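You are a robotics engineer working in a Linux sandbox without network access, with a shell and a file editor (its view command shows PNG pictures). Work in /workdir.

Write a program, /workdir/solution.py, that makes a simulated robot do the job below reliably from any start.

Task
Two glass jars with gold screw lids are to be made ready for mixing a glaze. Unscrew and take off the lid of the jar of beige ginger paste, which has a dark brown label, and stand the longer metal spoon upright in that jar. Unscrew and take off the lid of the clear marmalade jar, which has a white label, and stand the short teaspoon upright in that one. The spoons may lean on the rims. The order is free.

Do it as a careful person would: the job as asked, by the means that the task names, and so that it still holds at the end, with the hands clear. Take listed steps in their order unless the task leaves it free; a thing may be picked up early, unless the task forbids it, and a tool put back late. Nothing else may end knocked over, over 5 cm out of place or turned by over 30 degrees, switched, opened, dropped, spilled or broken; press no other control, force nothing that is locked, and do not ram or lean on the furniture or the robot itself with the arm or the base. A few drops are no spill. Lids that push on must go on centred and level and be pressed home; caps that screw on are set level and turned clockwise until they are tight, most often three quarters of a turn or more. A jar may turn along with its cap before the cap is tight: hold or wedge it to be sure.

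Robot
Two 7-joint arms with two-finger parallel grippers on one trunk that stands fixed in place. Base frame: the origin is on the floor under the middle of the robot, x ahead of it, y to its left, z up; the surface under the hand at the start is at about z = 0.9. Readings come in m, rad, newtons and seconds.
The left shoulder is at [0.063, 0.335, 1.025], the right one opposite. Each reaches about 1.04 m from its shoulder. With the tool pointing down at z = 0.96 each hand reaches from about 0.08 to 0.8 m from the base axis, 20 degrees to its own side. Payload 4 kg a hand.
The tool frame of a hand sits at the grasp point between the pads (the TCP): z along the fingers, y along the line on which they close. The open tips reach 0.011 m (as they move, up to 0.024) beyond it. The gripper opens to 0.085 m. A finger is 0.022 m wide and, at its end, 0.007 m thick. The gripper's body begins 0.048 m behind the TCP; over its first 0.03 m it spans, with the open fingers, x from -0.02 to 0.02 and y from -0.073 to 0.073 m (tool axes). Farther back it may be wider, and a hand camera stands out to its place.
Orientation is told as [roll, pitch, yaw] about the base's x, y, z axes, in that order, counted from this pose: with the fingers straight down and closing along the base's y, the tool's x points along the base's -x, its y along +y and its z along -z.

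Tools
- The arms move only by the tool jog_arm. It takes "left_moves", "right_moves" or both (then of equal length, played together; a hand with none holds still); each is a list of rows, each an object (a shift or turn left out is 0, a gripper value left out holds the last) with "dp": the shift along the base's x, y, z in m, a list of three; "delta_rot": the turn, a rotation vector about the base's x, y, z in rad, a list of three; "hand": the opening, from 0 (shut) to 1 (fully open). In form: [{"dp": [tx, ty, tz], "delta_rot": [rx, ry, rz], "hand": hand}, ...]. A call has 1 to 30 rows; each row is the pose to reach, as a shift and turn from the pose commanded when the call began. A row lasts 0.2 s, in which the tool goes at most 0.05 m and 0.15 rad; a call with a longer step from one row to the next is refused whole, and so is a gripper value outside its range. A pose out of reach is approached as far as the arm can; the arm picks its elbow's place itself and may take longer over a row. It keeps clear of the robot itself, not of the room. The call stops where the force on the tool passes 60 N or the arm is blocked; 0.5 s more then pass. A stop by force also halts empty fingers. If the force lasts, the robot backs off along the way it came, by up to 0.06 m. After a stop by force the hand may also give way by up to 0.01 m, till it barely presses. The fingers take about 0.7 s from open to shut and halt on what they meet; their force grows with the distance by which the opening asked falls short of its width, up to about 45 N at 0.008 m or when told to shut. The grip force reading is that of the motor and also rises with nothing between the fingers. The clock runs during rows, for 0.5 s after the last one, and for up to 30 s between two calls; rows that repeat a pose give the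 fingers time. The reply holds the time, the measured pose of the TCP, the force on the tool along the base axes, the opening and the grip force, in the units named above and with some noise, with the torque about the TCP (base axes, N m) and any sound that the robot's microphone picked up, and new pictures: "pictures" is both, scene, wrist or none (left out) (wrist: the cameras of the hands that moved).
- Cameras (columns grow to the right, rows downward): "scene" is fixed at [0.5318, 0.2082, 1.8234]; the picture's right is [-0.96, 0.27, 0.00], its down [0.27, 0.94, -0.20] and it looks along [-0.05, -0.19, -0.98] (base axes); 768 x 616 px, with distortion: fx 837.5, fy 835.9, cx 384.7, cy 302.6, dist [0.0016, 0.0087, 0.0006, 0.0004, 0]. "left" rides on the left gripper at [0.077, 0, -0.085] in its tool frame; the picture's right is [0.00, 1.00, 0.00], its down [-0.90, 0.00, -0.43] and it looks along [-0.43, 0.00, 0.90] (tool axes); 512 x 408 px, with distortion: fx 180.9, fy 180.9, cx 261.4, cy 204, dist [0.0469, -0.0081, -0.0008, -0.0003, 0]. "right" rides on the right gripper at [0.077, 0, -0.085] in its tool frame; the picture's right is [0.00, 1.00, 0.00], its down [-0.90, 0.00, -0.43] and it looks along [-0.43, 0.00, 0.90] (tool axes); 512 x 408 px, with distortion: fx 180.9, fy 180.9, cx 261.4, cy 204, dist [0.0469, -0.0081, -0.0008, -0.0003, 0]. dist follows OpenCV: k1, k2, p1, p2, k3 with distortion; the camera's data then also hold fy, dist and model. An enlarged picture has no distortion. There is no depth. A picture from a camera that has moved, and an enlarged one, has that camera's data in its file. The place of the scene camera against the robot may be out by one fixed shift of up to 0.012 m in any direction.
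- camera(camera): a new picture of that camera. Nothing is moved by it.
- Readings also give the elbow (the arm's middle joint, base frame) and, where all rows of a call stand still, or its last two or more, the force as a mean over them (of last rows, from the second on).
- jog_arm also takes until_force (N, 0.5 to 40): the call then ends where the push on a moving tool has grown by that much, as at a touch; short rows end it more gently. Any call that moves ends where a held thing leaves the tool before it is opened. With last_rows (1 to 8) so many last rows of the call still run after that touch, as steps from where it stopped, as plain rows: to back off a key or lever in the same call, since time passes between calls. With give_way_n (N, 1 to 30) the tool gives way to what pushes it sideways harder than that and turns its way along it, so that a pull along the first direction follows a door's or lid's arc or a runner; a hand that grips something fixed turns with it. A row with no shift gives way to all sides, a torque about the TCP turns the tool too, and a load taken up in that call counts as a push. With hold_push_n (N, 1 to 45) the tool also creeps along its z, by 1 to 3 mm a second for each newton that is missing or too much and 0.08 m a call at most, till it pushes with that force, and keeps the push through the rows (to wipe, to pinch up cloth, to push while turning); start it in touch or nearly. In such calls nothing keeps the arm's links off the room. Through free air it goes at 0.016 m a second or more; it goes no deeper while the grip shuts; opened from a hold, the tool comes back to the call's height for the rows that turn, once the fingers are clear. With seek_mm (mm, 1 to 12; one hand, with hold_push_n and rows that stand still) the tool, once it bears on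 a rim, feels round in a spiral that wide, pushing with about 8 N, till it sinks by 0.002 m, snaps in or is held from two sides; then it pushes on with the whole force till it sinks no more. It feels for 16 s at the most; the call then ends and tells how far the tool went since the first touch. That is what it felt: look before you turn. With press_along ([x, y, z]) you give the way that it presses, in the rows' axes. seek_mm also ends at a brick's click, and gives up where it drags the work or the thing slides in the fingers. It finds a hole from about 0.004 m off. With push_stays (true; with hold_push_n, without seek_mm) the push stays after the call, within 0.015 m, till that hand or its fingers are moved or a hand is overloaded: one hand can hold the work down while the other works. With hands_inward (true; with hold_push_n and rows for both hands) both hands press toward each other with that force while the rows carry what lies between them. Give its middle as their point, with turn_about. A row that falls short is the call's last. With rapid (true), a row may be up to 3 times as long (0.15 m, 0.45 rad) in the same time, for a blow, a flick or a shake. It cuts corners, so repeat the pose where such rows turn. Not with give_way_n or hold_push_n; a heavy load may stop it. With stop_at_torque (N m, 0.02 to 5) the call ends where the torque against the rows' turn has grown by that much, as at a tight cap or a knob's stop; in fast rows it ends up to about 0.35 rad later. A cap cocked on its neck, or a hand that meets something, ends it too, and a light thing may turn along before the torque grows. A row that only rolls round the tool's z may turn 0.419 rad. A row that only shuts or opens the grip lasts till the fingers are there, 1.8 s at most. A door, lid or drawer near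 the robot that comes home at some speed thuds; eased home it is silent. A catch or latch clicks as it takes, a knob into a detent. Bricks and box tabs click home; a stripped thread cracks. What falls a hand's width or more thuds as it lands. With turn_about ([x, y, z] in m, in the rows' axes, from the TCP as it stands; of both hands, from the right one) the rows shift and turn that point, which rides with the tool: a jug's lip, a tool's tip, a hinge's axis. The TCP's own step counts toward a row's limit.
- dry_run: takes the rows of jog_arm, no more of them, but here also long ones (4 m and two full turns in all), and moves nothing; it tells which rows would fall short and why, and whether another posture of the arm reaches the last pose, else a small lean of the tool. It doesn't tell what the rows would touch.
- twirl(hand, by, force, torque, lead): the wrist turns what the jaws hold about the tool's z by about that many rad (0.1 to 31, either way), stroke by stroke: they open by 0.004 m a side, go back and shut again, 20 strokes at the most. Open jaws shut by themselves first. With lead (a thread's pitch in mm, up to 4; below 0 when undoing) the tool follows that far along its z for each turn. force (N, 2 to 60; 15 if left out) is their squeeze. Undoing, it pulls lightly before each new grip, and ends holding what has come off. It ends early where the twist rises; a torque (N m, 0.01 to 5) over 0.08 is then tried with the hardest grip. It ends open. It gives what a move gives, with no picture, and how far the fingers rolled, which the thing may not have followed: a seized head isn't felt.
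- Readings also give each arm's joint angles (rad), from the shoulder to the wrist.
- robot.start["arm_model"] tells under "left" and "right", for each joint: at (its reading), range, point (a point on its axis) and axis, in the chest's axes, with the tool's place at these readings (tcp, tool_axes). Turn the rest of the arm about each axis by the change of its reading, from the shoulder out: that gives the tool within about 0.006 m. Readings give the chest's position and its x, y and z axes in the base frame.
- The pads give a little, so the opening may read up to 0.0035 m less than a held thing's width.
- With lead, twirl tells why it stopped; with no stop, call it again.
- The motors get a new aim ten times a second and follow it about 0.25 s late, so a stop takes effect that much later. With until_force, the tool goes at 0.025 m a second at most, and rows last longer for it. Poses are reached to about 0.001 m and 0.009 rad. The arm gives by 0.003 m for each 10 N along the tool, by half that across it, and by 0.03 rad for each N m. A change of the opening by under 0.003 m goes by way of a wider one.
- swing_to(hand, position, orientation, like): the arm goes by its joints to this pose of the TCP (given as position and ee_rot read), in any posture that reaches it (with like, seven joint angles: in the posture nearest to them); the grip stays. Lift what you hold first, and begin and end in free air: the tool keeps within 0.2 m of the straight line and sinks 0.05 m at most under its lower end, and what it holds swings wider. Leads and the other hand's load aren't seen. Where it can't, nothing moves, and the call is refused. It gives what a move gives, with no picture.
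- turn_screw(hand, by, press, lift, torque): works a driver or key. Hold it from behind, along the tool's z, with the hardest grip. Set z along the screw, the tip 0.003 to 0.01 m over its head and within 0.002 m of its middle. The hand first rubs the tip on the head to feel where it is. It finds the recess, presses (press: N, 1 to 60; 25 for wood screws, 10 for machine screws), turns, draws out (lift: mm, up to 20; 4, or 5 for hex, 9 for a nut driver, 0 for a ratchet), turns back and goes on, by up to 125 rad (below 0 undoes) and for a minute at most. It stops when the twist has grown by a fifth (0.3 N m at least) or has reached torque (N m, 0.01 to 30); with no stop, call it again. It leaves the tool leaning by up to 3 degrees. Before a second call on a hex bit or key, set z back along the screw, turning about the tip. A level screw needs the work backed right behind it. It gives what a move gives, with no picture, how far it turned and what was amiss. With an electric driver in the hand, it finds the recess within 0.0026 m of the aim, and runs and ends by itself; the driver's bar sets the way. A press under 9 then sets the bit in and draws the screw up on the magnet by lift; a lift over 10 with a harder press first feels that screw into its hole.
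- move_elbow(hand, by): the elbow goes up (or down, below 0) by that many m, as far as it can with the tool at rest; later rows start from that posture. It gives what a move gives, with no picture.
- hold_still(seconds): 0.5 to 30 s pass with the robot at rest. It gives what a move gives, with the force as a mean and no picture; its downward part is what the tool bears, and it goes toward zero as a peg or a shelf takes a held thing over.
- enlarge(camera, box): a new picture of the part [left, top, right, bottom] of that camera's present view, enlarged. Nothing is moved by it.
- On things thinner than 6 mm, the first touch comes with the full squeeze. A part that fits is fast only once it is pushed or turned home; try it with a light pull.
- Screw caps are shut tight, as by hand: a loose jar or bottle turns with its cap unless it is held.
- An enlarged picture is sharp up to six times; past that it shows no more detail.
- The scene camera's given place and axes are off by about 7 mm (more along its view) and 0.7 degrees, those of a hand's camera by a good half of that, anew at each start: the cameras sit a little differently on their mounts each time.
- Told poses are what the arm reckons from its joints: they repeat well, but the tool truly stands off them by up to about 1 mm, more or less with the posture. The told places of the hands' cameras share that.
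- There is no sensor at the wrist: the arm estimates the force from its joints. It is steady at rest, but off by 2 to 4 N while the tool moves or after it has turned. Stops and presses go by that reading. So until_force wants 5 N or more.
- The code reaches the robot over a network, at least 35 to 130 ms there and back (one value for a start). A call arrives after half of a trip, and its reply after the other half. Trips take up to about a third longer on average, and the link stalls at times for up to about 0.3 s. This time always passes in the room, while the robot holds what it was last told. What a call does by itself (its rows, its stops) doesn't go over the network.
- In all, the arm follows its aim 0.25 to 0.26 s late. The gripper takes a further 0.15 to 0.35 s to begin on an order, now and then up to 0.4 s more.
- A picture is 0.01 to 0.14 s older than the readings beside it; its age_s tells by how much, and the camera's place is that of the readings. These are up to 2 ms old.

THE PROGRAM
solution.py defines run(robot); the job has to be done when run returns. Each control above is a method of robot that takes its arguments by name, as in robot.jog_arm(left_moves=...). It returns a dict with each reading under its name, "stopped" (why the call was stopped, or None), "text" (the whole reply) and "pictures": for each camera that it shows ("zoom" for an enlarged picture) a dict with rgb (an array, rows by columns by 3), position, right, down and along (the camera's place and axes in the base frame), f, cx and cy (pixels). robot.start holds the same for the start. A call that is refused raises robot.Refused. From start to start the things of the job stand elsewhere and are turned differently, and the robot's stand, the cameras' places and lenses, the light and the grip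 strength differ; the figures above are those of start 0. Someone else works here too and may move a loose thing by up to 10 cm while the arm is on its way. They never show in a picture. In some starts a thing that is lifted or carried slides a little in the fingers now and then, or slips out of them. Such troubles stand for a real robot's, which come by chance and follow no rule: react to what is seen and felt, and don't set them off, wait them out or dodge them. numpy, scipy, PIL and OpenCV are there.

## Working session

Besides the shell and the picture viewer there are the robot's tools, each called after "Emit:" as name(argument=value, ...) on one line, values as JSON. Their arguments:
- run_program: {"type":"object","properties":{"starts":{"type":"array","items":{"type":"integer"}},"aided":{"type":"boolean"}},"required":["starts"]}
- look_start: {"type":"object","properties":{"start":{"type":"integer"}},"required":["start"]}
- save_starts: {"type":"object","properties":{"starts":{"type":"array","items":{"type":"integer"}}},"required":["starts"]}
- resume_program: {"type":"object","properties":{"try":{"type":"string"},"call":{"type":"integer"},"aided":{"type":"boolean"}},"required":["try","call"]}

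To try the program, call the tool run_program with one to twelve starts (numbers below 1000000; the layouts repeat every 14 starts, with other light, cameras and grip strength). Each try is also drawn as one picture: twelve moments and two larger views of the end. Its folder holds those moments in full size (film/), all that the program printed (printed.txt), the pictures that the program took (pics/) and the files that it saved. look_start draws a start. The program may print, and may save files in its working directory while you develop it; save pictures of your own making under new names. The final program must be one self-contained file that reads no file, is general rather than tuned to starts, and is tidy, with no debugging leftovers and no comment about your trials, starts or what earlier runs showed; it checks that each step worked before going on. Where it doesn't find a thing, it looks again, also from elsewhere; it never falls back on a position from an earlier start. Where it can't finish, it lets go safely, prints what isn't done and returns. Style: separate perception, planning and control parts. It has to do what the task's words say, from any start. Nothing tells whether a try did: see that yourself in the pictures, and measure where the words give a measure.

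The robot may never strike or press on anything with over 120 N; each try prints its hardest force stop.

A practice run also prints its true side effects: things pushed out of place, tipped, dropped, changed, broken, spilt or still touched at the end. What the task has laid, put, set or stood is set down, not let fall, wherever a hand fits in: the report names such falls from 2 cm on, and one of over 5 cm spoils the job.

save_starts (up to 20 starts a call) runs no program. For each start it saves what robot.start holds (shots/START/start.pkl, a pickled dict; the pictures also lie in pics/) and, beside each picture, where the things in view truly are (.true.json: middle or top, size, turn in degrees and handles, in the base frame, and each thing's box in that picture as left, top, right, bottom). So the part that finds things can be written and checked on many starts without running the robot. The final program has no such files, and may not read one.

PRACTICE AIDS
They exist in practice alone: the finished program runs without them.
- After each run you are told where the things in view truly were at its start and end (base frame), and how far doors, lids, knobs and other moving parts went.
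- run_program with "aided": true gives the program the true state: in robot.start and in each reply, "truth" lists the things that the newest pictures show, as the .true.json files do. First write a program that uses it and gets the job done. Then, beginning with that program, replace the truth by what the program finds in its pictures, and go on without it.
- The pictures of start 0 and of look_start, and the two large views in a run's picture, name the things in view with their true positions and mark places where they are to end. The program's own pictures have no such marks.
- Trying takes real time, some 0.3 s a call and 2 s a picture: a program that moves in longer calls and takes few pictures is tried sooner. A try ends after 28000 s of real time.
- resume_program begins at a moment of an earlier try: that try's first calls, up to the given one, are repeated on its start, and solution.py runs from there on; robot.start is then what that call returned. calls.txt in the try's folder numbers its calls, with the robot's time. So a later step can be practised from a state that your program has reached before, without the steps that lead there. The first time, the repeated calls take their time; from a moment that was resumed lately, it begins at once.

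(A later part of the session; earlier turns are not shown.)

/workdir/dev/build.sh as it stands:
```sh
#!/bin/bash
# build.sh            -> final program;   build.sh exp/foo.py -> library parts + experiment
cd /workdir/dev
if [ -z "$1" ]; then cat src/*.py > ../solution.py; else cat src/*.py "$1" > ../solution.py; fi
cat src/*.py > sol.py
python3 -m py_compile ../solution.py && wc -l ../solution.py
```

Emit:
resume_program(try="023_start29", call=129, aided=true)

```text
start 29: the program ran to its end; ended at 218 s after 2 calls; force stops 0; side effects: none; picture: runs/027_start29/film.png
truly, at the start (base frame, m): ginger paste jar middle [0.744, -0.103, 0.962], turned -70.0 degrees; spoon middle [0.55, 0.153, 0.909], turned 178.0 degrees; ginger jar top [0.744, -0.103, 0.905], turned -70.0 degrees; orange marmalade jar middle [0.422, -0.082, 0.951], turned 32.0 degrees; teaspoon middle [0.568, 0.024, 0.907], turned -21.0 degrees; jam jar top [0.422, -0.082, 0.904], turned 32.0 degrees; lid middle [0.422, -0.082, 0.999], turned 32.0 degrees; batter tub lid middle [0.523, -0.385, 1.105], turned -90.0 degrees; yellow citrus reamer middle [0.624, -0.187, 1.03], turned -90.0 degrees; batter tub middle [0.523, -0.385, 1.003], turned -90.0 degrees; juicer cup middle [0.616, -0.187, 0.961], turned -90.0 degrees; hand soap pump middle [0.775, -0.036, 1.091], slid to -0.0 (shut 0.0, open 0.012); gold jar lid middle [0.744, -0.103, 1.022], turned -70.0 degrees; hand soap bottle middle [0.783, -0.04, 0.986], turned -65.0 degrees
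truly, at the end (base frame, m): ginger paste jar middle [0.744, -0.103, 0.962], turned -70.0 degrees; spoon middle [0.55, 0.153, 0.909], turned 178.0 degrees; ginger jar top [0.744, -0.103, 0.905], turned -70.0 degrees; orange marmalade jar middle [0.422, -0.083, 0.951], turned 33.0 degrees; teaspoon middle [0.568, 0.024, 0.907], turned -21.0 degrees; jam jar top [0.422, -0.083, 0.904], turned 33.0 degrees; lid middle [0.479, -0.17, 0.907], turned -102.0 degrees; juicer cup middle [0.616, -0.187, 0.961], turned -90.0 degrees; yellow citrus reamer middle [0.624, -0.187, 1.03], turned -90.0 degrees; batter tub middle [0.523, -0.385, 1.003], turned -90.0 degrees; batter tub lid middle [0.523, -0.385, 1.105], turned -90.0 degrees; steel milk jug middle [0.719, -0.236, 0.947], turned -150.0 degrees; gold jar lid middle [0.744, -0.103, 1.022], turned -70.0 degrees; hand soap bottle middle [0.783, -0.04, 0.986], turned -65.0 degrees; hand soap pump middle [0.775, -0.036, 1.091], slid to -0.0 (shut 0.0, open 0.012); front lid clip middle [0.838, -0.116, 1.1], turned to 0.0 degrees (shut 0.0, open 110.0)
truly, parts that move: hand soap pump slides from 0 (shut) to 12 (open) mm: -0 at the start, -0 to -0 on the way, -0 at the end; front lid clip turns from 0 (shut) to 110 (open) degrees: 0 at the start, 0 to 0 on the way, 0 at the end
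218.2 [0.3501, 0.3495, 1.2401] [0.4756, -0.1867, 0.9848] [0.0, 0.262, -1.834] [0.1809, -0.3211, 1.4281] [('orange marma', [0.422, -0.083, 0.951]), ('orange marma', [0.422, -0.083, 0.951])]
```

Emit:
resume_program(try="023_start29", call=130, aided=true)

```text
start 29: the program ran to its end; ended at 220 s after 2 calls; force stops 0; side effects: none; picture: runs/028_start29/film.png
truly, at the start (base frame, m): ginger paste jar middle [0.744, -0.103, 0.962], turned -70.0 degrees; spoon middle [0.55, 0.153, 0.909], turned 178.0 degrees; ginger jar top [0.744, -0.103, 0.905], turned -70.0 degrees; orange marmalade jar middle [0.422, -0.082, 0.951], turned 32.0 degrees; teaspoon middle [0.568, 0.024, 0.907], turned -21.0 degrees; jam jar top [0.422, -0.082, 0.904], turned 32.0 degrees; lid middle [0.422, -0.082, 0.999], turned 32.0 degrees; batter tub lid middle [0.523, -0.385, 1.105], turned -90.0 degrees; yellow citrus reamer middle [0.624, -0.187, 1.03], turned -90.0 degrees; batter tub middle [0.523, -0.385, 1.003], turned -90.0 degrees; juicer cup middle [0.616, -0.187, 0.961], turned -90.0 degrees; hand soap pump middle [0.775, -0.036, 1.091], slid to -0.0 (shut 0.0, open 0.012); gold jar lid middle [0.744, -0.103, 1.022], turned -70.0 degrees; hand soap bottle middle [0.783, -0.04, 0.986], turned -65.0 degrees
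truly, at the end (base frame, m): ginger paste jar middle [0.744, -0.103, 0.962], turned -70.0 degrees; spoon middle [0.55, 0.153, 0.909], turned 178.0 degrees; ginger jar top [0.744, -0.103, 0.905], turned -70.0 degrees; orange marmalade jar middle [0.429, -0.043, 0.951], turned 33.0 degrees; teaspoon middle [0.568, 0.024, 0.907], turned -21.0 degrees; jam jar top [0.429, -0.043, 0.904], turned 33.0 degrees; lid middle [0.479, -0.17, 0.907], turned -102.0 degrees; yellow citrus reamer middle [0.624, -0.187, 1.03], turned -90.0 degrees; juicer cup middle [0.616, -0.187, 0.961], turned -90.0 degrees; batter tub lid middle [0.523, -0.385, 1.105], turned -90.0 degrees; batter tub middle [0.523, -0.385, 1.003], turned -90.0 degrees; gold jar lid middle [0.744, -0.103, 1.022], turned -70.0 degrees; steel milk jug middle [0.719, -0.236, 0.947], turned -150.0 degrees; hand soap pump middle [0.775, -0.036, 1.091], slid to -0.0 (shut 0.0, open 0.012); hand soap bottle middle [0.783, -0.04, 0.986], turned -65.0 degrees; front lid clip middle [0.838, -0.116, 1.1], turned to 0.0 degrees (shut 0.0, open 110.0)
truly, parts that move: hand soap pump slides from 0 (shut) to 12 (open) mm: -0 at the start, -0 to -0 on the way, -0 at the end; front lid clip turns from 0 (shut) to 110 (open) degrees: 0 at the start, 0 to 0 on the way, 0 at the end
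220.1 [0.3502, 0.3495, 1.2401] [0.4586, -0.1457, 1.0609] [-0.149, 0.37, -1.963] [0.1629, -0.3301, 1.4331] [('orange marma', [0.424, -0.074, 0.951]), ('orange marma', [0.428, -0.051, 0.951])]
```

```bash
cd /workdir; dev/build.sh exp/debug.py
```

```text
1871 ../solution.py
```

Emit:
run_program(starts=[20,21,22,23,24,26,27,31], aided=true)

```text
start 20: the program ran to its end; ended at 669 s after 396 calls; force stops 0; side effects: none; picture: runs/029_start20/film.png
truly, at the start (base frame, m): ginger paste jar middle [0.673, 0.009, 0.962], turned 105.0 degrees; spoon middle [0.498, 0.28, 0.909], turned 113.0 degrees; ginger jar top [0.673, 0.009, 0.905], turned 105.0 degrees; orange marmalade jar middle [0.346, -0.189, 0.951], turned 30.0 degrees; teaspoon middle [0.353, -0.002, 0.907], turned 126.0 degrees; jam jar top [0.346, -0.189, 0.904], turned 30.0 degrees; lid middle [0.346, -0.189, 0.999], turned 30.0 degrees; batter tub lid middle [0.473, -0.435, 1.105], turned -90.0 degrees; yellow citrus reamer middle [0.574, -0.237, 1.03], turned -90.0 degrees; batter tub middle [0.473, -0.435, 1.003], turned -90.0 degrees; juicer cup middle [0.566, -0.237, 0.961], turned -90.0 degrees; hand soap pump middle [0.725, -0.086, 1.091], slid to -0.0 (shut 0.0, open 0.012); steel milk jug middle [0.669, -0.286, 0.947], turned -150.0 degrees; gold jar lid middle [0.673, 0.009, 1.022], turned 105.0 degrees; front lid clip middle [0.788, -0.166, 1.1], turned to 0.0 degrees (shut 0.0, open 110.0); hand soap bottle middle [0.733, -0.09, 0.986], turned -65.0 degrees
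truly, at the end (base frame, m): ginger paste jar middle [0.672, 0.005, 0.962], turned 103.0 degrees; spoon middle [0.666, -0.009, 0.996], turned 44.0 degrees; ginger jar top [0.672, 0.005, 0.905], turned 103.0 degrees; orange marmalade jar middle [0.346, -0.189, 0.951], turned 30.0 degrees; teaspoon middle [0.36, -0.183, 0.973], turned 164.0 degrees; jam jar top [0.346, -0.189, 0.904], turned 30.0 degrees; batter tub lid middle [0.473, -0.435, 1.105], turned -90.0 degrees; batter tub middle [0.473, -0.435, 1.003], turned -90.0 degrees; yellow citrus reamer middle [0.574, -0.237, 1.03], turned -90.0 degrees; juicer cup middle [0.566, -0.237, 0.961], turned -90.0 degrees; spare tub lid middle [0.627, -0.609, 1.107], turned -90.0 degrees
truly, parts that move: hand soap pump slides from 0 (shut) to 12 (open) mm: -0 at the start, -0 to -0 on the way, -0 at the end; front lid clip turns from 0 (shut) to 110 (open) degrees: 0 at the start, 0 to 0 on the way, 0 at the end; left lid clip turns from 0 (shut) to 110 (open) degrees: 0 at the start, 0 to 0 on the way, 0 at the end; right wall cupboard door turns from 0 (shut) to 108 (open) degrees: 0 at the start, 0 to 0 on the way, 0 at the end
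the marmalade jar is open
setback: the teaspoon is not to be seen where it lay
the teaspoon stands in the marmalade jar
the ginger paste jar is open
the long spoon stands in the ginger paste jar
both jars are ready

start 21: the program ran to its end; ended at 977 s after 594 calls; force stops 0; side effects: none; picture: runs/029_start21/film.png
truly, at the start (base frame, m): ginger paste jar middle [0.658, -0.061, 0.962], turned 60.0 degrees; spoon middle [0.717, 0.102, 0.909], turned -154.0 degrees; ginger jar top [0.658, -0.061, 0.905], turned 60.0 degrees; orange marmalade jar middle [0.459, -0.174, 0.951], turned 72.0 degrees; teaspoon middle [0.539, 0.22, 0.907], turned -169.0 degrees; jam jar top [0.459, -0.174, 0.904], turned 72.0 degrees; lid middle [0.459, -0.174, 0.999], turned 72.0 degrees; batter tub lid middle [0.523, -0.385, 1.105], turned -90.0 degrees; batter tub middle [0.523, -0.385, 1.003], turned -90.0 degrees; yellow citrus reamer middle [0.624, -0.187, 1.03], turned -90.0 degrees; gold jar lid middle [0.658, -0.061, 1.022], turned 60.0 degrees; juicer cup middle [0.616, -0.187, 0.961], turned -90.0 degrees
truly, at the end (base frame, m): ginger paste jar middle [0.658, -0.06, 0.962], turned 64.0 degrees; spoon middle [0.674, -0.064, 0.995], turned -157.0 degrees; ginger jar top [0.658, -0.06, 0.905], turned 64.0 degrees; orange marmalade jar middle [0.459, -0.174, 0.951], turned 72.0 degrees; teaspoon middle [0.463, -0.19, 0.973], turned 100.0 degrees; jam jar top [0.459, -0.174, 0.904], turned 72.0 degrees; batter tub lid middle [0.523, -0.385, 1.105], turned -90.0 degrees; batter tub middle [0.523, -0.385, 1.003], turned -90.0 degrees; yellow citrus reamer middle [0.624, -0.187, 1.03], turned -90.0 degrees; spare tub lid middle [0.677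, -0.559, 1.107], turned -90.0 degrees; juicer cup middle [0.616, -0.187, 0.961], turned -90.0 degrees; gold jar lid middle [0.54, 0.129, 0.906], turned -175.0 degrees
truly, parts that move: hand soap pump slides from 0 (shut) to 12 (open) mm: -0 at the start, -0 to -0 on the way, -0 at the end; front lid clip turns from 0 (shut) to 110 (open) degrees: 0 at the start, 0 to 0 on the way, 0 at the end; left lid clip turns from 0 (shut) to 110 (open) degrees: 0 at the start, 0 to 0 on the way, 0 at the end; back lid clip turns from 0 (shut) to 110 (open) degrees: 0 at the start, 0 to 0 on the way, 0 at the end; right lid clip turns from 0 (shut) to 110 (open) degrees: 0 at the start, 0 to 0 on the way, 0 at the end
the marmalade jar is open
setback: the teaspoon is not to be seen where it lay
setback: the teaspoon slipped out of the left hand
the teaspoon stands in the marmalade jar
the ginger paste jar is open
setback: the long spoon slipped out of the left hand
the long spoon stands in the ginger paste jar
both jars are ready

start 22: the program ran to its end; ended at 536 s after 317 calls; force stops 0; side effects: none; picture: runs/029_start22/film.png
truly, at the start (base frame, m): ginger paste jar middle [0.661, -0.023, 0.962], turned -16.0 degrees; spoon middle [0.56, 0.195, 0.909], turned -86.0 degrees; ginger jar top [0.661, -0.023, 0.905], turned -16.0 degrees; orange marmalade jar middle [0.381, -0.188, 0.951], turned 106.0 degrees; teaspoon middle [0.681, 0.144, 0.907], turned -75.0 degrees; jam jar top [0.381, -0.188, 0.904], turned 106.0 degrees; lid middle [0.381, -0.188, 0.999], turned 106.0 degrees; batter tub lid middle [0.523, -0.385, 1.105], turned -90.0 degrees; yellow citrus reamer middle [0.624, -0.187, 1.03], turned -90.0 degrees; batter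 tub middle [0.523, -0.385, 1.003], turned -90.0 degrees; juicer cup middle [0.616, -0.187, 0.961], turned -90.0 degrees; gold jar lid middle [0.661, -0.023, 1.022], turned -16.0 degrees; hand soap pump middle [0.775, -0.036, 1.091], slid to -0.0 (shut 0.0, open 0.012)
truly, at the end (base frame, m): ginger paste jar middle [0.66, -0.023, 0.962], turned -13.0 degrees; spoon middle [0.661, -0.042, 0.997], turned 107.0 degrees; ginger jar top [0.66, -0.023, 0.905], turned -13.0 degrees; orange marmalade jar middle [0.381, -0.188, 0.951], turned 106.0 degrees; teaspoon middle [0.387, -0.202, 0.973], turned 143.0 degrees; batter tub lid middle [0.523, -0.385, 1.105], turned -90.0 degrees; batter tub middle [0.523, -0.385, 1.003], turned -90.0 degrees; yellow citrus reamer middle [0.624, -0.187, 1.03], turned -90.0 degrees; spare tub lid middle [0.677, -0.559, 1.107], turned -90.0 degrees; juicer cup middle [0.616, -0.187, 0.961], turned -90.0 degrees; lid middle [0.479, -0.09, 0.907], turned 105.0 degrees
truly, parts that move: hand soap pump slides from 0 (shut) to 12 (open) mm: -0 at the start, -0 to -0 on the way, -0 at the end; front lid clip turns from 0 (shut) to 110 (open) degrees: 0 at the start, 0 to 0 on the way, 0 at the end; left lid clip turns from 0 (shut) to 110 (open) degrees: 0 at the start, 0 to 0 on the way, 0 at the end; right lid clip turns from 0 (shut) to 110 (open) degrees: 0 at the start, 0 to 0 on the way, 0 at the end
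the marmalade jar is open
the teaspoon stands in the marmalade jar
the ginger paste jar is open
the long spoon stands in the ginger paste jar
both jars are ready

start 23: the program ran to its end; ended at 570 s after 320 calls; force stops 0; side effects: none; picture: runs/029_start23/film.png
truly, at the start (base frame, m): ginger paste jar middle [0.624, -0.104, 0.962], turned 114.0 degrees; spoon middle [0.412, 0.002, 0.909], turned -179.0 degrees; ginger jar top [0.624, -0.104, 0.905], turned 114.0 degrees; orange marmalade jar middle [0.419, -0.099, 0.951], turned 69.0 degrees; teaspoon middle [0.329, 0.137, 0.907], turned -64.0 degrees; jam jar top [0.419, -0.099, 0.904], turned 69.0 degrees; lid middle [0.419, -0.099, 0.999], turned 69.0 degrees; batter tub lid middle [0.473, -0.435, 1.105], turned -90.0 degrees; yellow citrus reamer middle [0.574, -0.237, 1.03], turned -90.0 degrees; juicer cup middle [0.566, -0.237, 0.961], turned -90.0 degrees; gold jar lid middle [0.624, -0.104, 1.022], turned 114.0 degrees; batter tub middle [0.473, -0.435, 1.003], turned -90.0 degrees; hand soap pump middle [0.725, -0.086, 1.091], slid to -0.0 (shut 0.0, open 0.012); hand soap bottle middle [0.733, -0.09, 0.986], turned -65.0 degrees; steel milk jug middle [0.669, -0.286, 0.947], turned -150.0 degrees
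truly, at the end (base frame, m): ginger paste jar middle [0.625, -0.106, 0.962], turned 115.0 degrees; spoon middle [0.619, -0.122, 0.997], turned 74.0 degrees; ginger jar top [0.625, -0.106, 0.905], turned 115.0 degrees; orange marmalade jar middle [0.418, -0.099, 0.951], turned 69.0 degrees; teaspoon middle [0.422, -0.115, 0.973], turned 123.0 degrees; jam jar top [0.418, -0.099, 0.904], turned 69.0 degrees; batter tub lid middle [0.473, -0.435, 1.105], turned -90.0 degrees; batter tub middle [0.473, -0.435, 1.003], turned -90.0 degrees; yellow citrus reamer middle [0.574, -0.237, 1.03], turned -90.0 degrees; juicer cup middle [0.566, -0.237, 0.961], turned -90.0 degrees; spare tub lid middle [0.627, -0.609, 1.107], turned -90.0 degrees; lid middle [0.48, 0.108, 0.907], turned 68.0 degrees
truly, parts that move: hand soap pump slides from 0 (shut) to 12 (open) mm: -0 at the start, -0 to -0 on the way, -0 at the end; front lid clip turns from 0 (shut) to 110 (open) degrees: 0 at the start, 0 to 0 on the way, 0 at the end; left lid clip turns from 0 (shut) to 110 (open) degrees: 0 at the start, 0 to 0 on the way, 0 at the end; right wall cupboard door turns from 0 (shut) to 108 (open) degrees: 0 at the start, 0 to 0 on the way, 0 at the end; right lid clip turns from 0 (shut) to 110 (open) degrees: 0 at the start, 0 to 0 on the way, 0 at the end
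the marmalade jar is open
the teaspoon stands in the marmalade jar
the ginger paste jar is open
the long spoon stands in the ginger paste jar
both jars are ready

start 24: the program ran to its end; ended at 641 s after 358 calls; force stops 0; side effects: none; picture: runs/029_start24/film.png
truly, at the start (base frame, m): ginger paste jar middle [0.809, 0.107, 0.962], turned -152.0 degrees; spoon middle [0.665, 0.225, 0.909], turned 78.0 degrees; ginger jar top [0.809, 0.107, 0.905], turned -152.0 degrees; orange marmalade jar middle [0.421, -0.122, 0.951], turned -1.0 degrees; teaspoon middle [0.583, -0.048, 0.907], turned 4.0 degrees; jam jar top [0.421, -0.122, 0.904], turned -1.0 degrees; lid middle [0.421, -0.122, 0.999], turned -1.0 degrees; batter tub lid middle [0.523, -0.385, 1.105], turned -90.0 degrees; yellow citrus reamer middle [0.624, -0.187, 1.03], turned -90.0 degrees; batter tub middle [0.523, -0.385, 1.003], turned -90.0 degrees; juicer cup middle [0.616, -0.187, 0.961], turned -90.0 degrees; steel milk jug middle [0.719, -0.236, 0.947], turned -150.0 degrees; hand soap pump middle [0.775, -0.036, 1.091], slid to -0.0 (shut 0.0, open 0.012); gold jar lid middle [0.809, 0.107, 1.022], turned -152.0 degrees; hand soap bottle middle [0.783, -0.04, 0.986], turned -65.0 degrees; front lid clip middle [0.838, -0.116, 1.1], turned to 0.0 degrees (shut 0.0, open 110.0)
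truly, at the end (base frame, m): ginger paste jar middle [0.793, 0.111, 0.962], turned -151.0 degrees; spoon middle [0.802, 0.095, 0.997], turned 128.0 degrees; ginger jar top [0.793, 0.111, 0.905], turned -151.0 degrees; orange marmalade jar middle [0.422, -0.122, 0.951], turned 0.0 degrees; teaspoon middle [0.411, -0.132, 0.973], turned 14.0 degrees; jam jar top [0.422, -0.122, 0.904], turned 0.0 degrees; batter tub lid middle [0.523, -0.385, 1.105], turned -90.0 degrees; batter tub middle [0.523, -0.385, 1.003], turned -90.0 degrees; gold jar lid middle [0.521, 0.307, 0.906], turned 73.0 degrees; yellow citrus reamer middle [0.624, -0.187, 1.03], turned -90.0 degrees; spare tub lid middle [0.677, -0.559, 1.107], turned -90.0 degrees; juicer cup middle [0.616, -0.187, 0.961], turned -90.0 degrees
truly, parts that move: hand soap pump slides from 0 (shut) to 12 (open) mm: -0 at the start, -0 to -0 on the way, -0 at the end; front lid clip turns from 0 (shut) to 110 (open) degrees: 0 at the start, 0 to 0 on the way, 0 at the end; left lid clip turns from 0 (shut) to 110 (open) degrees: 0 at the start, 0 to 0 on the way, 0 at the end; back lid clip turns from 0 (shut) to 110 (open) degrees: 0 at the start, 0 to 0 on the way, 0 at the end
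the marmalade jar is open
the teaspoon stands in the marmalade jar
the ginger paste jar is open
the long spoon stands in the ginger paste jar
both jars are ready

start 26: the program ran to its end; ended at 695 s after 410 calls; force stops 0; side effects: none; picture: runs/029_start26/film.png
truly, at the start (base frame, m): ginger paste jar middle [0.653, 0.048, 0.962], turned 39.0 degrees; spoon middle [0.431, 0.231, 0.909], turned 156.0 degrees; ginger jar top [0.653, 0.048, 0.905], turned 39.0 degrees; orange marmalade jar middle [0.535, -0.02, 0.951], turned -61.0 degrees; teaspoon middle [0.321, -0.031, 0.907], turned 97.0 degrees; jam jar top [0.535, -0.02, 0.904], turned -61.0 degrees; yellow citrus reamer middle [0.574, -0.237, 1.03], turned -90.0 degrees; lid middle [0.535, -0.02, 0.999], turned -61.0 degrees; juicer cup middle [0.566, -0.237, 0.961], turned -90.0 degrees; batter tub lid middle [0.473, -0.435, 1.105], turned -90.0 degrees; hand soap pump middle [0.725, -0.086, 1.091], slid to -0.0 (shut 0.0, open 0.012); gold jar lid middle [0.653, 0.048, 1.022], turned 39.0 degrees; batter tub middle [0.473, -0.435, 1.003], turned -90.0 degrees; steel milk jug middle [0.669, -0.286, 0.947], turned -150.0 degrees; hand soap bottle middle [0.733, -0.09, 0.986], turned -65.0 degrees; front lid clip middle [0.788, -0.166, 1.1], turned to 0.0 degrees (shut 0.0, open 110.0)
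truly, at the end (base frame, m): ginger paste jar middle [0.654, 0.046, 0.962], turned 39.0 degrees; spoon middle [0.649, 0.031, 0.997], turned 73.0 degrees; ginger jar top [0.654, 0.046, 0.905], turned 39.0 degrees; orange marmalade jar middle [0.535, -0.02, 0.951], turned -61.0 degrees; teaspoon middle [0.541, -0.036, 0.973], turned 150.0 degrees; jam jar top [0.535, -0.02, 0.904], turned -61.0 degrees; batter tub lid middle [0.473, -0.435, 1.105], turned -90.0 degrees; batter tub middle [0.473, -0.435, 1.003], turned -90.0 degrees; yellow citrus reamer middle [0.574, -0.237, 1.03], turned -90.0 degrees; juicer cup middle [0.566, -0.237, 0.961], turned -90.0 degrees; spare tub lid middle [0.627, -0.609, 1.107], turned -90.0 degrees; lid middle [0.46, 0.09, 0.907], turned -61.0 degrees
truly, parts that move: hand soap pump slides from 0 (shut) to 12 (open) mm: -0 at the start, -0 to -0 on the way, -0 at the end; front lid clip turns from 0 (shut) to 110 (open) degrees: 0 at the start, 0 to 0 on the way, 0 at the end; left lid clip turns from 0 (shut) to 110 (open) degrees: 0 at the start, 0 to 0 on the way, 0 at the end; right wall cupboard door turns from 0 (shut) to 108 (open) degrees: 0 at the start, 0 to 0 on the way, 0 at the end; back lid clip turns from 0 (shut) to 110 (open) degrees: 0 at the start, 0 to 0 on the way, 0 at the end
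the marmalade jar is open
setback: the teaspoon has been moved
the teaspoon stands in the marmalade jar
the ginger paste jar is open
the long spoon stands in the ginger paste jar
both jars are ready

start 27: the program ran to its end; ended at 542 s after 318 calls; force stops 0; side effects: none; picture: runs/029_start27/film.png
truly, at the start (base frame, m): ginger paste jar middle [0.669, -0.018, 0.962], turned -154.0 degrees; spoon middle [0.507, 0.151, 0.909], turned -22.0 degrees; ginger jar top [0.669, -0.018, 0.905], turned -154.0 degrees; orange marmalade jar middle [0.396, -0.213, 0.951], turned -82.0 degrees; teaspoon middle [0.45, 0.007, 0.907], turned -52.0 degrees; jam jar top [0.396, -0.213, 0.904], turned -82.0 degrees; lid middle [0.396, -0.213, 0.999], turned -82.0 degrees; batter tub lid middle [0.523, -0.385, 1.105], turned -90.0 degrees; batter tub middle [0.523, -0.385, 1.003], turned -90.0 degrees; yellow citrus reamer middle [0.624, -0.187, 1.03], turned -90.0 degrees; juicer cup middle [0.616, -0.187, 0.961], turned -90.0 degrees; gold jar lid middle [0.669, -0.018, 1.022], turned -154.0 degrees; steel milk jug middle [0.719, -0.236, 0.947], turned -150.0 degrees; spare tub lid middle [0.677, -0.559, 1.107], turned -90.0 degrees; hand soap pump middle [0.775, -0.036, 1.091], slid to -0.0 (shut 0.0, open 0.012); spare tub middle [0.677, -0.562, 1.004], turned -90.0 degrees
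truly, at the end (base frame, m): ginger paste jar middle [0.668, -0.016, 0.962], turned -154.0 degrees; spoon middle [0.675, -0.031, 0.996], turned 125.0 degrees; ginger jar top [0.668, -0.016, 0.905], turned -154.0 degrees; orange marmalade jar middle [0.395, -0.213, 0.951], turned -81.0 degrees; teaspoon middle [0.398, -0.228, 0.973], turned 128.0 degrees; batter tub lid middle [0.523, -0.385, 1.105], turned -90.0 degrees; batter tub middle [0.523, -0.385, 1.003], turned -90.0 degrees; yellow citrus reamer middle [0.624, -0.187, 1.03], turned -90.0 degrees; spare tub lid middle [0.677, -0.559, 1.107], turned -90.0 degrees; lid middle [0.478, -0.132, 0.907], turned 100.0 degrees; juicer cup middle [0.616, -0.187, 0.961], turned -90.0 degrees
truly, parts that move: hand soap pump slides from 0 (shut) to 12 (open) mm: -0 at the start, -0 to -0 on the way, -0 at the end; front lid clip turns from 0 (shut) to 110 (open) degrees: 0 at the start, 0 to 0 on the way, 0 at the end; left lid clip turns from 0 (shut) to 110 (open) degrees: 0 at the start, 0 to 0 on the way, 0 at the end; right lid clip turns from 0 (shut) to 110 (open) degrees: 0 at the start, 0 to 0 on the way, 0 at the end; back lid clip turns from 0 (shut) to 110 (open) degrees: 0 at the start, 0 to 0 on the way, 0 at the end
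the marmalade jar is open
the teaspoon stands in the marmalade jar
the ginger paste jar is open
the long spoon stands in the ginger paste jar
both jars are ready

start 31: the program ran to its end; ended at 1273 s after 770 calls; force stops 0; side effects: none; picture: runs/029_start31/film.png
truly, at the start (base frame, m): ginger paste jar middle [0.694, -0.103, 0.962], turned -70.0 degrees; spoon middle [0.712, 0.122, 0.909], turned 80.0 degrees; ginger jar top [0.694, -0.103, 0.905], turned -70.0 degrees; orange marmalade jar middle [0.329, -0.215, 0.951], turned 83.0 degrees; teaspoon middle [0.563, -0.004, 0.907], turned -16.0 degrees; jam jar top [0.329, -0.215, 0.904], turned 83.0 degrees; batter tub lid middle [0.473, -0.385, 1.105], turned -90.0 degrees; lid middle [0.329, -0.215, 0.999], turned 83.0 degrees; batter tub middle [0.473, -0.385, 1.003], turned -90.0 degrees; yellow citrus reamer middle [0.574, -0.187, 1.03], turned -90.0 degrees; juicer cup middle [0.566, -0.187, 0.961], turned -90.0 degrees; steel milk jug middle [0.669, -0.236, 0.947], turned -150.0 degrees; hand soap pump middle [0.725, -0.036, 1.091], slid to -0.0 (shut 0.0, open 0.012); gold jar lid middle [0.694, -0.103, 1.022], turned -70.0 degrees; spare tub lid middle [0.627, -0.559, 1.107], turned -90.0 degrees; spare tub middle [0.627, -0.562, 1.004], turned -90.0 degrees
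truly, at the end (base frame, m): ginger paste jar middle [0.681, -0.091, 0.962], turned -70.0 degrees; spoon middle [0.805, 0.081, 0.909], turned 91.0 degrees; ginger jar top [0.681, -0.091, 0.905], turned -70.0 degrees; orange marmalade jar middle [0.329, -0.212, 0.951], turned 81.0 degrees; teaspoon middle [0.329, -0.228, 0.973], turned 115.0 degrees; batter tub lid middle [0.473, -0.385, 1.105], turned -90.0 degrees; batter tub middle [0.473, -0.385, 1.003], turned -90.0 degrees; yellow citrus reamer middle [0.574, -0.187, 1.03], turned -90.0 degrees; spare tub lid middle [0.627, -0.559, 1.107], turned -90.0 degrees; juicer cup middle [0.566, -0.187, 0.961], turned -90.0 degrees; gold jar lid middle [0.521, 0.152, 0.906], turned 36.0 degrees; spare tub middle [0.627, -0.562, 1.004], turned -90.0 degrees; lid middle [0.445, -0.066, 0.907], turned -7.0 degrees
truly, parts that move: hand soap pump slides from 0 (shut) to 12 (open) mm: -0 at the start, -0 to -0 on the way, -0 at the end; front lid clip turns from 0 (shut) to 110 (open) degrees: 0 at the start, 0 to 0 on the way, 0 at the end; right wall cupboard door turns from 0 (shut) to 108 (open) degrees: 0 at the start, 0 to 0 on the way, 0 at the end; left lid clip turns from 0 (shut) to 110 (open) degrees: 0 at the start, 0 to 0 on the way, 0 at the end; cupboard light switch turns from -26 (shut) to 26 (open) degrees: 26 at the start, 26 to 26 on the way, 26 at the end
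the marmalade jar is open
the teaspoon stands in the marmalade jar
the ginger paste jar is open
setback: the long spoon is not to be seen where it lay
setback: the long spoon slipped out of the left hand
setback: the long spoon is not to be seen where it lay
setback: there is no room to bring the long spoon into the ginger paste jar
setback: there is no room to bring the long spoon into the ginger paste jar
setback: the long spoon is not to be seen where it lay
not done: the long spoon does not stand in the ginger paste jar
```

```bash
cd /workdir; awk '$1+0>520' runs/029_start31/log.txt | cut -c1-160 | grep -v " find " | head -90
```

```text
521s #283 spoon long^ lying 1  score 0.81 turn 0.0 err [ 2. -1. -0.] -> [ 1. -1. -0.]
523s #285 spoon long^ lying 1  score 0.13 turn 9.6 err [-21. -92.  -0.] -> [-21. -97.  -0.]
523s #285 SETBACK the long spoon is not to be seen where it lay
523s #285 > clear_hands 
536s #288 > survey rss 551
638s #357 spoon long^ lying 2  score 0.70 turn 0.9 err [-3.  0. -0.] -> [ 0.  1. -0.]
638s #357 spoon longv lying 2  score 0.65 turn 10.8 err [-3.  0. -0.] -> [ 0.  1. -0.]
643s #359 > pick 
647s #360 > begin left [0.778 0.145 1.007] dir 111 tilt 32 cost 2.7
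659s #365 spoon long^ lying 1  score 0.57 turn 1.2 err [ 0.  1. -0.] -> [ 5. -1. -0.]
662s #367 spoon long^ lying 1  score 0.54 turn 0.1 err [ 5. -1. -0.] -> [ 4. -2. -0.]
664s #369 spoon long^ lying 1  score 0.49 turn 1.6 err [ 4. -2. -0.] -> [ 3. -1. -0.]
667s #371 shut left 0.0072 F [-0.1 -0.2 -0.2]
669s #372 STOP left jog_arm stopped in row 5 (left hand): the held thing left the tool; the commanded pose is now the 
669s #372 SETBACK the long spoon slipped out of the left hand
669s #372 > clear_hands 
678s #375 > survey rss 568
783s #445 spoon long^ lying 2  score 0.58 turn 1.6 err [ 1.  1. -0.] -> [ 3.  0. -0.]
783s #445 spoon longv lying 2  score 0.42 turn 10.5 err [ 1.  1. -0.] -> [ 2. -2. -0.]
791s #451 spoon long^ lying 2  score 0.17 turn 4.7 err [ 297. -312.   -0.] -> [ 255. -335.   -0.]
791s #451 spoon longv lying 2  score 0.20 turn 11.5 err [ 297. -312.   -0.] -> [ 253. -367.   -0.]
796s #456 spoon long^ lying 2  score 0.17 turn 12.8 err [ 550. -167.   -0.] -> [ 534. -286.   -0.]
796s #456 spoon longv lying 2  score 0.20 turn 2.7 err [ 550. -167.   -0.] -> [ 567. -178.   -0.]
804s #462 spoon long^ lying 2  score 0.28 turn 7.8 err [-184.  203.   -0.] -> [-200.  184.   -0.]
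804s #462 spoon longv lying 2  score 0.18 turn 10.5 err [-184.  203.   -0.] -> [-136.  238.   -0.]
810s #467 spoon long^ lying 2  score 0.25 turn 8.5 err [-140.  138.   -0.] -> [-173.   94.   -0.]
810s #467 spoon longv lying 2  score 0.24 turn 1.3 err [-140.  138.   -0.] -> [-151.  122.   -0.]
814s #468 > pick 
818s #469 > begin left [0.785 0.139 1.007] dir 110 tilt 32 cost 3.2
828s #474 spoon long^ lying 1  score 0.48 turn 1.2 err [ 3.  0. -0.] -> [ 3. -1. -0.]
830s #476 spoon long^ lying 1  score 0.46 turn 0.4 err [ 3. -1. -0.] -> [ 3. -1. -0.]
832s #478 spoon long^ lying 1  score 0.39 turn 0.1 err [ 3. -1. -0.] -> [ 2. -2. -0.]
832s #478 SETBACK the long spoon is not to be seen where it lay
832s #478 > clear_hands 
849s #484 > survey rss 568
950s #553 spoon long^ lying 2  score 0.58 turn 3.4 err [ 1. -1. -0.] -> [ 3.  3. -0.]
950s #553 spoon longv lying 2  score 0.45 turn 15.3 err [ 1. -1. -0.] -> [-2.  3. -0.]
959s #559 spoon long^ lying 2  score 0.18 turn 0.5 err [ 277. -332.   -0.] -> [ 253. -334.   -0.]
959s #559 spoon longv lying 2  score 0.19 turn 4.0 err [ 277. -332.   -0.] -> [ 300. -306.   -0.]
965s #564 spoon long^ lying 2  score 0.15 turn 12.1 err [564. -15.  -0.] -> [ 579. -106.   -0.]
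965s #564 spoon longv lying 2  score 0.16 turn 9.9 err [564. -15.  -0.] -> [588. -84.  -0.]
972s #569 spoon long^ lying 2  score 0.28 turn 7.6 err [-190.  205.   -0.] -> [-199.  184.   -0.]
972s #569 spoon longv lying 2  score 0.19 turn 15.2 err [-190.  205.   -0.] -> [-114.  253.   -0.]
977s #574 spoon long^ lying 2  score 0.19 turn 5.8 err [  14. -378.   -0.] -> [  53. -385.   -0.]
977s #574 spoon longv lying 2  score 0.20 turn 3.6 err [  14. -378.   -0.] -> [ -13. -389.   -0.]
980s #575 SETBACK there is no room to bring the long spoon into the ginger paste jar
980s #575 > clear_hands 
980s #575 > survey rss 589
1080s #643 spoon long^ lying 2  score 0.59 turn 4.8 err [-1. -1. -0.] -> [ 3.  2. -0.]
1080s #643 spoon longv lying 2  score 0.41 turn 4.9 err [-1. -1. -0.] -> [-2.  0. -0.]
1092s #650 spoon long^ lying 2  score 0.18 turn 8.0 err [ 538. -207.   -0.] -> [ 539. -277.   -0.]
1092s #650 spoon longv lying 2  score 0.18 turn 7.2 err [ 538. -207.   -0.] -> [ 542. -270.   -0.]
1097s #655 spoon long^ lying 2  score 0.32 turn 15.3 err [ 513. -325.   -0.] -> [ 607. -155.   -0.]
1097s #655 spoon longv lying 2  score 0.27 turn 14.2 err [ 513. -325.   -0.] -> [ 600. -168.   -0.]
1102s #660 spoon long^ lying 2  score 0.27 turn 7.7 err [-183.  200.   -0.] -> [-200.  185.   -0.]
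1102s #660 spoon longv lying 2  score 0.19 turn 11.1 err [-183.  200.   -0.] -> [-135.  239.   -0.]
1108s #665 spoon long^ lying 2  score 0.23 turn 14.0 err [-133.  153.   -0.] -> [-171.   90.   -0.]
1108s #665 spoon longv lying 2  score 0.27 turn 10.9 err [-133.  153.   -0.] -> [-161.  106.   -0.]
1112s #666 SETBACK there is no room to bring the long spoon into the ginger paste jar
1112s #666 > clear_hands 
1112s #666 > survey rss 589
1215s #734 spoon long^ lying 2  score 0.58 turn 1.5 err [-1.  1. -0.] -> [ 3. -0. -0.]
1215s #734 spoon longv lying 2  score 0.40 turn 10.0 err [-1.  1. -0.] -> [-1. -3. -0.]
1224s #740 spoon long^ lying 2  score 0.14 turn 12.4 err [564. -15.  -0.] -> [ 578. -109.   -0.]
1224s #740 spoon longv lying 2  score 0.16 turn 14.8 err [564. -15.  -0.] -> [ 585. -137.   -0.]
1230s #745 spoon long^ lying 2  score 0.17 turn 2.2 err [ 312. -291.   -0.] -> [ 301. -303.   -0.]
1230s #745 spoon longv lying 2  score 0.17 turn 3.6 err [ 312. -291.   -0.] -> [ 302. -303.   -0.]
1235s #750 spoon long^ lying 2  score 0.28 turn 7.7 err [-184.  205.   -0.] -> [-199.  184.   -0.]
1235s #750 spoon longv lying 2  score 0.17 turn 16.1 err [-184.  205.   -0.] -> [-109.  256.   -0.]
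1240s #755 spoon long^ lying 2  score 0.21 turn 2.1 err [  40. -381.   -0.] -> [  25. -394.   -0.]
1240s #755 spoon longv lying 2  score 0.20 turn 3.0 err [  40. -381.   -0.] -> [  16. -393.   -0.]
1243s #756 > pick 
1246s #757 > begin left [0.785 0.139 1.007] dir 110 tilt 32 cost 3.4
1257s #762 spoon long^ lying 1  score 0.49 turn 1.0 err [ 3. -0. -0.] -> [ 3. -1. -0.]
1260s #764 spoon long^ lying 1  score 0.49 turn 0.0 err [ 3. -1. -0.] -> [ 3. -2. -0.]
1262s #766 spoon long^ lying 1  score 0.37 turn 0.3 err [ 3. -2. -0.] -> [ 1. -2. -0.]
1262s #766 SETBACK the long spoon is not to be seen where it lay
1262s #766 > clear_hands 
1273s #770 end; real 1616 cpu 409 rss 589
```

View /workdir/runs/029_start31/film.png

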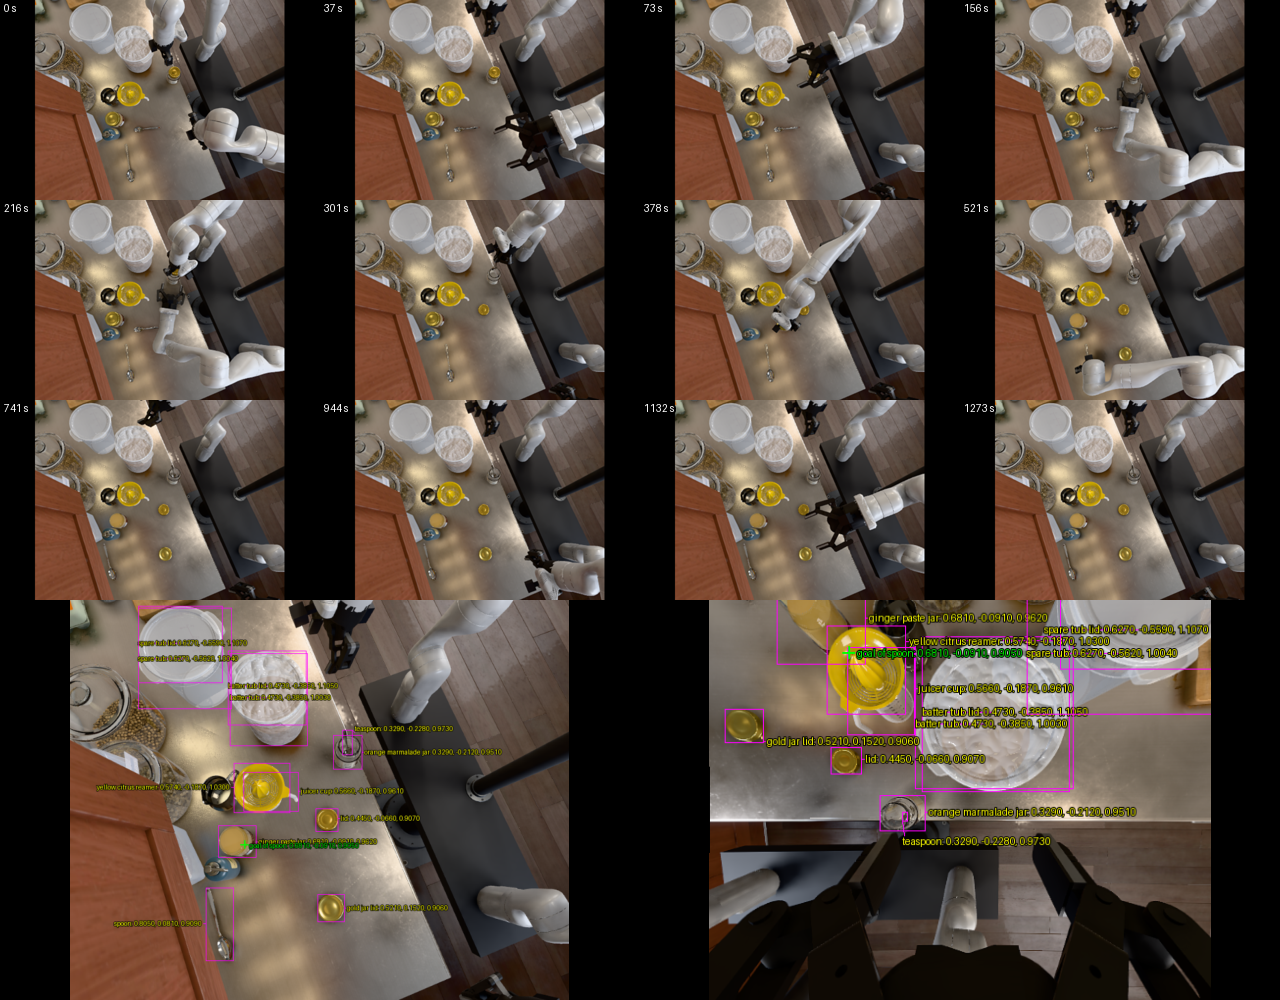

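```bash
cd /workdir && echo "lowest lying-1 scores:"; grep -H "lying 1" runs/02[139]_*/log.txt runs/018_*/log.txt | sed 's/runs\///; s/\/log.txt//' | sort -k8,8n | head -24 | cut -c1-140; echo "lowest jar scores:"; grep -H " jar .* score" runs/02[139]_*/log.txt | sed 's/runs\///; s/\/log.txt//' | sort -k8,8n | head -14 | cut -c1-140; echo slips; grep -H -B3 "left the tool" runs/02[139]_*/log.txt runs/018_*/log.txt | sed 's/runs\///; s/\/log.txt//' | grep -E "STOP|shut|begin" | cut -c1-100
```

```text
lowest lying-1 scores:
021_start8:253s #146 spoon teas^ lying 1  score 0.03 turn 3.6 err [39. 42. -0.] -> [49. 54. -0.]
023_start25:478s #279 spoon long^ lying 1  score 0.07 turn 3.4 err [-45.  79.  -0.] -> [-38.  66.  -0.]
018_start5:401s #226 spoon long lying 1  score 0.11 turn 4.7 err [41. 36. -0.] -> [26. 23. -0.]
029_start21:265s #155 spoon teas^ lying 1  score 0.12 turn 9.3 err [-39.  35.  -0.] -> [-18.  48.  -0.]
029_start31:523s #285 spoon long^ lying 1  score 0.13 turn 9.6 err [-21. -92.  -0.] -> [-21. -97.  -0.]
029_start20:233s #138 spoon teas^ lying 1  score 0.14 turn 8.9 err [ 14. -62.  -0.] -> [ 25. -74.  -0.]
023_start34:261s #151 spoon teas^ lying 1  score 0.20 turn 2.1 err [-36. -39.  -0.] -> [-28. -53.  -0.]
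018_start7:118s #76 spoon teas lying 1  score 0.26 turn 4.2 err [ 578. -254.   -0.] -> [ 584. -301.   -0.]
018_start11:643s #401 spoon teas lying 1  score 0.32 turn 6.6 err [631. -29.  -0.] -> [ 646. -107.   -0.]
018_start11:650s #406 spoon teas lying 1  score 0.33 turn 4.0 err [392. 342.  -0.] -> [363. 373.  -0.]
018_start7:119s #78 spoon teas lying 1  score 0.33 turn 15.3 err [ 652. -352.   -0.] -> [ 556. -512.   -0.]
018_start7:121s #81 spoon teas lying 1  score 0.33 turn 5.2 err [539.  96.  -0.] -> [570.  61.  -0.]
029_start31:1262s #766 spoon long^ lying 1  score 0.37 turn 0.3 err [ 3. -2. -0.] -> [ 1. -2. -0.]
029_start31:832s #478 spoon long^ lying 1  score 0.39 turn 0.1 err [ 3. -1. -0.] -> [ 2. -2. -0.]
018_start11:882s #540 spoon teas lying 1  score 0.42 turn 13.2 err [269. 355.  -0.] -> [345. 297.  -0.]
029_start26:270s #151 spoon teas^ lying 1  score 0.45 turn 4.7 err [ -3. -82.  -0.] -> [-12. -98.  -0.]
021_start9:628s #354 spoon long^ lying 1  score 0.46 turn 0.6 err [-0. -0. -0.] -> [-1.  0. -0.]
029_start31:830s #476 spoon long^ lying 1  score 0.46 turn 0.4 err [ 3. -1. -0.] -> [ 3. -1. -0.]
018_start11:875s #536 spoon teas lying 1  score 0.47 turn 6.1 err [-45.  -3.  -0.] -> [-15.   0.  -0.]
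029_start31:828s #474 spoon long^ lying 1  score 0.48 turn 1.2 err [ 3.  0. -0.] -> [ 3. -1. -0.]
021_start3:888s #497 spoon long^ lying 1  score 0.49 turn 0.0 err [ 1.  3. -0.] -> [ 3.  3. -0.]
021_start9:625s #352 spoon long^ lying 1  score 0.49 turn 0.0 err [-1. -0. -0.] -> [-0. -0. -0.]
029_start23:465s #262 spoon long^ lying 1  score 0.49 turn 0.2 err [-0.  0. -0.] -> [-0.  0. -0.]
029_start31:1257s #762 spoon long^ lying 1  score 0.49 turn 1.0 err [ 3. -0. -0.] -> [ 3. -1. -0.]
lowest jar scores:
023_start29:290s #169 jar marm open 1 score 0.52 shift [-1.9 34.3] err [-14.6 -41.2]
021_start3:371s #209 jar marm closed 1 score 0.57 shift [-0.1 -5.2] err [-0.7 -6.8]
023_start28:479s #301 jar ging closed 1 score 0.57 shift [ 18.4 -43. ] err [-0.7  6.9]
029_start22:490s #288 jar ging open 1 score 0.57 shift [-3.4  4.2] err [-3.2  5.5]
029_start22:491s #291 jar ging open 1 score 0.58 shift [ 2.2 -4. ] err [-1.   1.5]
029_start22:493s #294 jar ging open 1 score 0.59 shift [-0.  0.] err [-1.   1.5]
029_start22:340s #205 jar ging closed 1 score 0.60 shift [-4.2  1.1] err [-1.2 -0.2]
029_start24:320s #189 jar marm open 1 score 0.60 shift [ 0.  -0.1] err [2.7 1.9]
021_start10:601s #339 jar marm open 1 score 0.61 shift [-0.2  0.1] err [-0.1 -1.3]
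021_start9:487s #280 jar marm open 1 score 0.62 shift [0.1 0.1] err [1.  1.1]
029_start31:402s #221 jar ging closed 1 score 0.63 shift [-1.  -0.9] err [-3.8 -2.9]
021_start10:598s #336 jar marm open 1 score 0.65 shift [0.  0.1] err [ 0.1 -1.4]
021_start10:597s #333 jar marm open 1 score 0.66 shift [ 0.9 -1.3] err [ 0.  -1.5]
021_start3:375s #213 jar marm closed 1 score 0.66 shift [1.3 5.8] err [1.7 2.1]
slips
021_start12-432s #247 shut right 0.0689 F [ 0.7 -2.7 -0.8]
021_start12-451s #256 > begin right [0.66 0.23 0.97] dir -150 tilt 45 cost 1.7
021_start12:459s #258 STOP right swing_to stopped (right hand): the held thing left the tool; the co
021_start13-268s #152 > begin left [0.48  0.024 1.015] dir 90 tilt 70 cost 1.8
021_start13-279s #157 > begin right [ 0.453 -0.044  1.13 ] dir -137 tilt 28 cost 0.7
021_start13:283s #159 STOP right jog_arm stopped in row 1 (left hand): the held thing left the tool;
021_start9-265s #148 shut left 0.0065 F [-0.2 -1.6 -1. ]
021_start9-267s #149 > begin left [0.435 0.238 1.021] dir 120 tilt 40 cost 2.2
021_start9:278s #151 STOP left swing_to stopped (left hand): the held thing left the tool; the comma
029_start21-759s #453 shut left 0.0076 F [ 0.6  0.8 -0.5]
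029_start21:761s #454 STOP left jog_arm stopped in row 5 (left hand): the held thing left the tool; 
029_start31-667s #371 shut left 0.0072 F [-0.1 -0.2 -0.2]
029_start31:669s #372 STOP left jog_arm stopped in row 5 (left hand): the held thing left the tool; 
018_start11-263s #159 shut left 0.0064 F [0.9 0.1 1.7]
018_start11:266s #161 STOP left swing_to stopped (left hand): the held thing left the tool; the comm
018_start11-391s #242 shut left 0.0064 F [1.  1.6 0.2]
018_start11:394s #243 STOP left jog_arm stopped in row 5 (left hand): the held thing left the tool; 
018_start11:394s #244 STOP left swing_to stopped (left hand): the held thing left the tool; the comm
018_start11-525s #325 shut left 0.0064 F [ 0.3  0.3 -0.1]
018_start11-526s #326 > begin left [0.48  0.16  1.021] dir 90 tilt 40 cost 2.1
018_start11:533s #327 STOP left swing_to stopped (left hand): the held thing left the tool; the comm
018_start11-754s #460 shut left 0.0073 F [-0.4 -0.3 -1.5]
018_start11-755s #461 > begin left [0.676 0.216 1.018] dir 120 tilt 40 cost 1.8
018_start11:758s #462 STOP left swing_to stopped (left hand): the held thing left the tool; the comm
```

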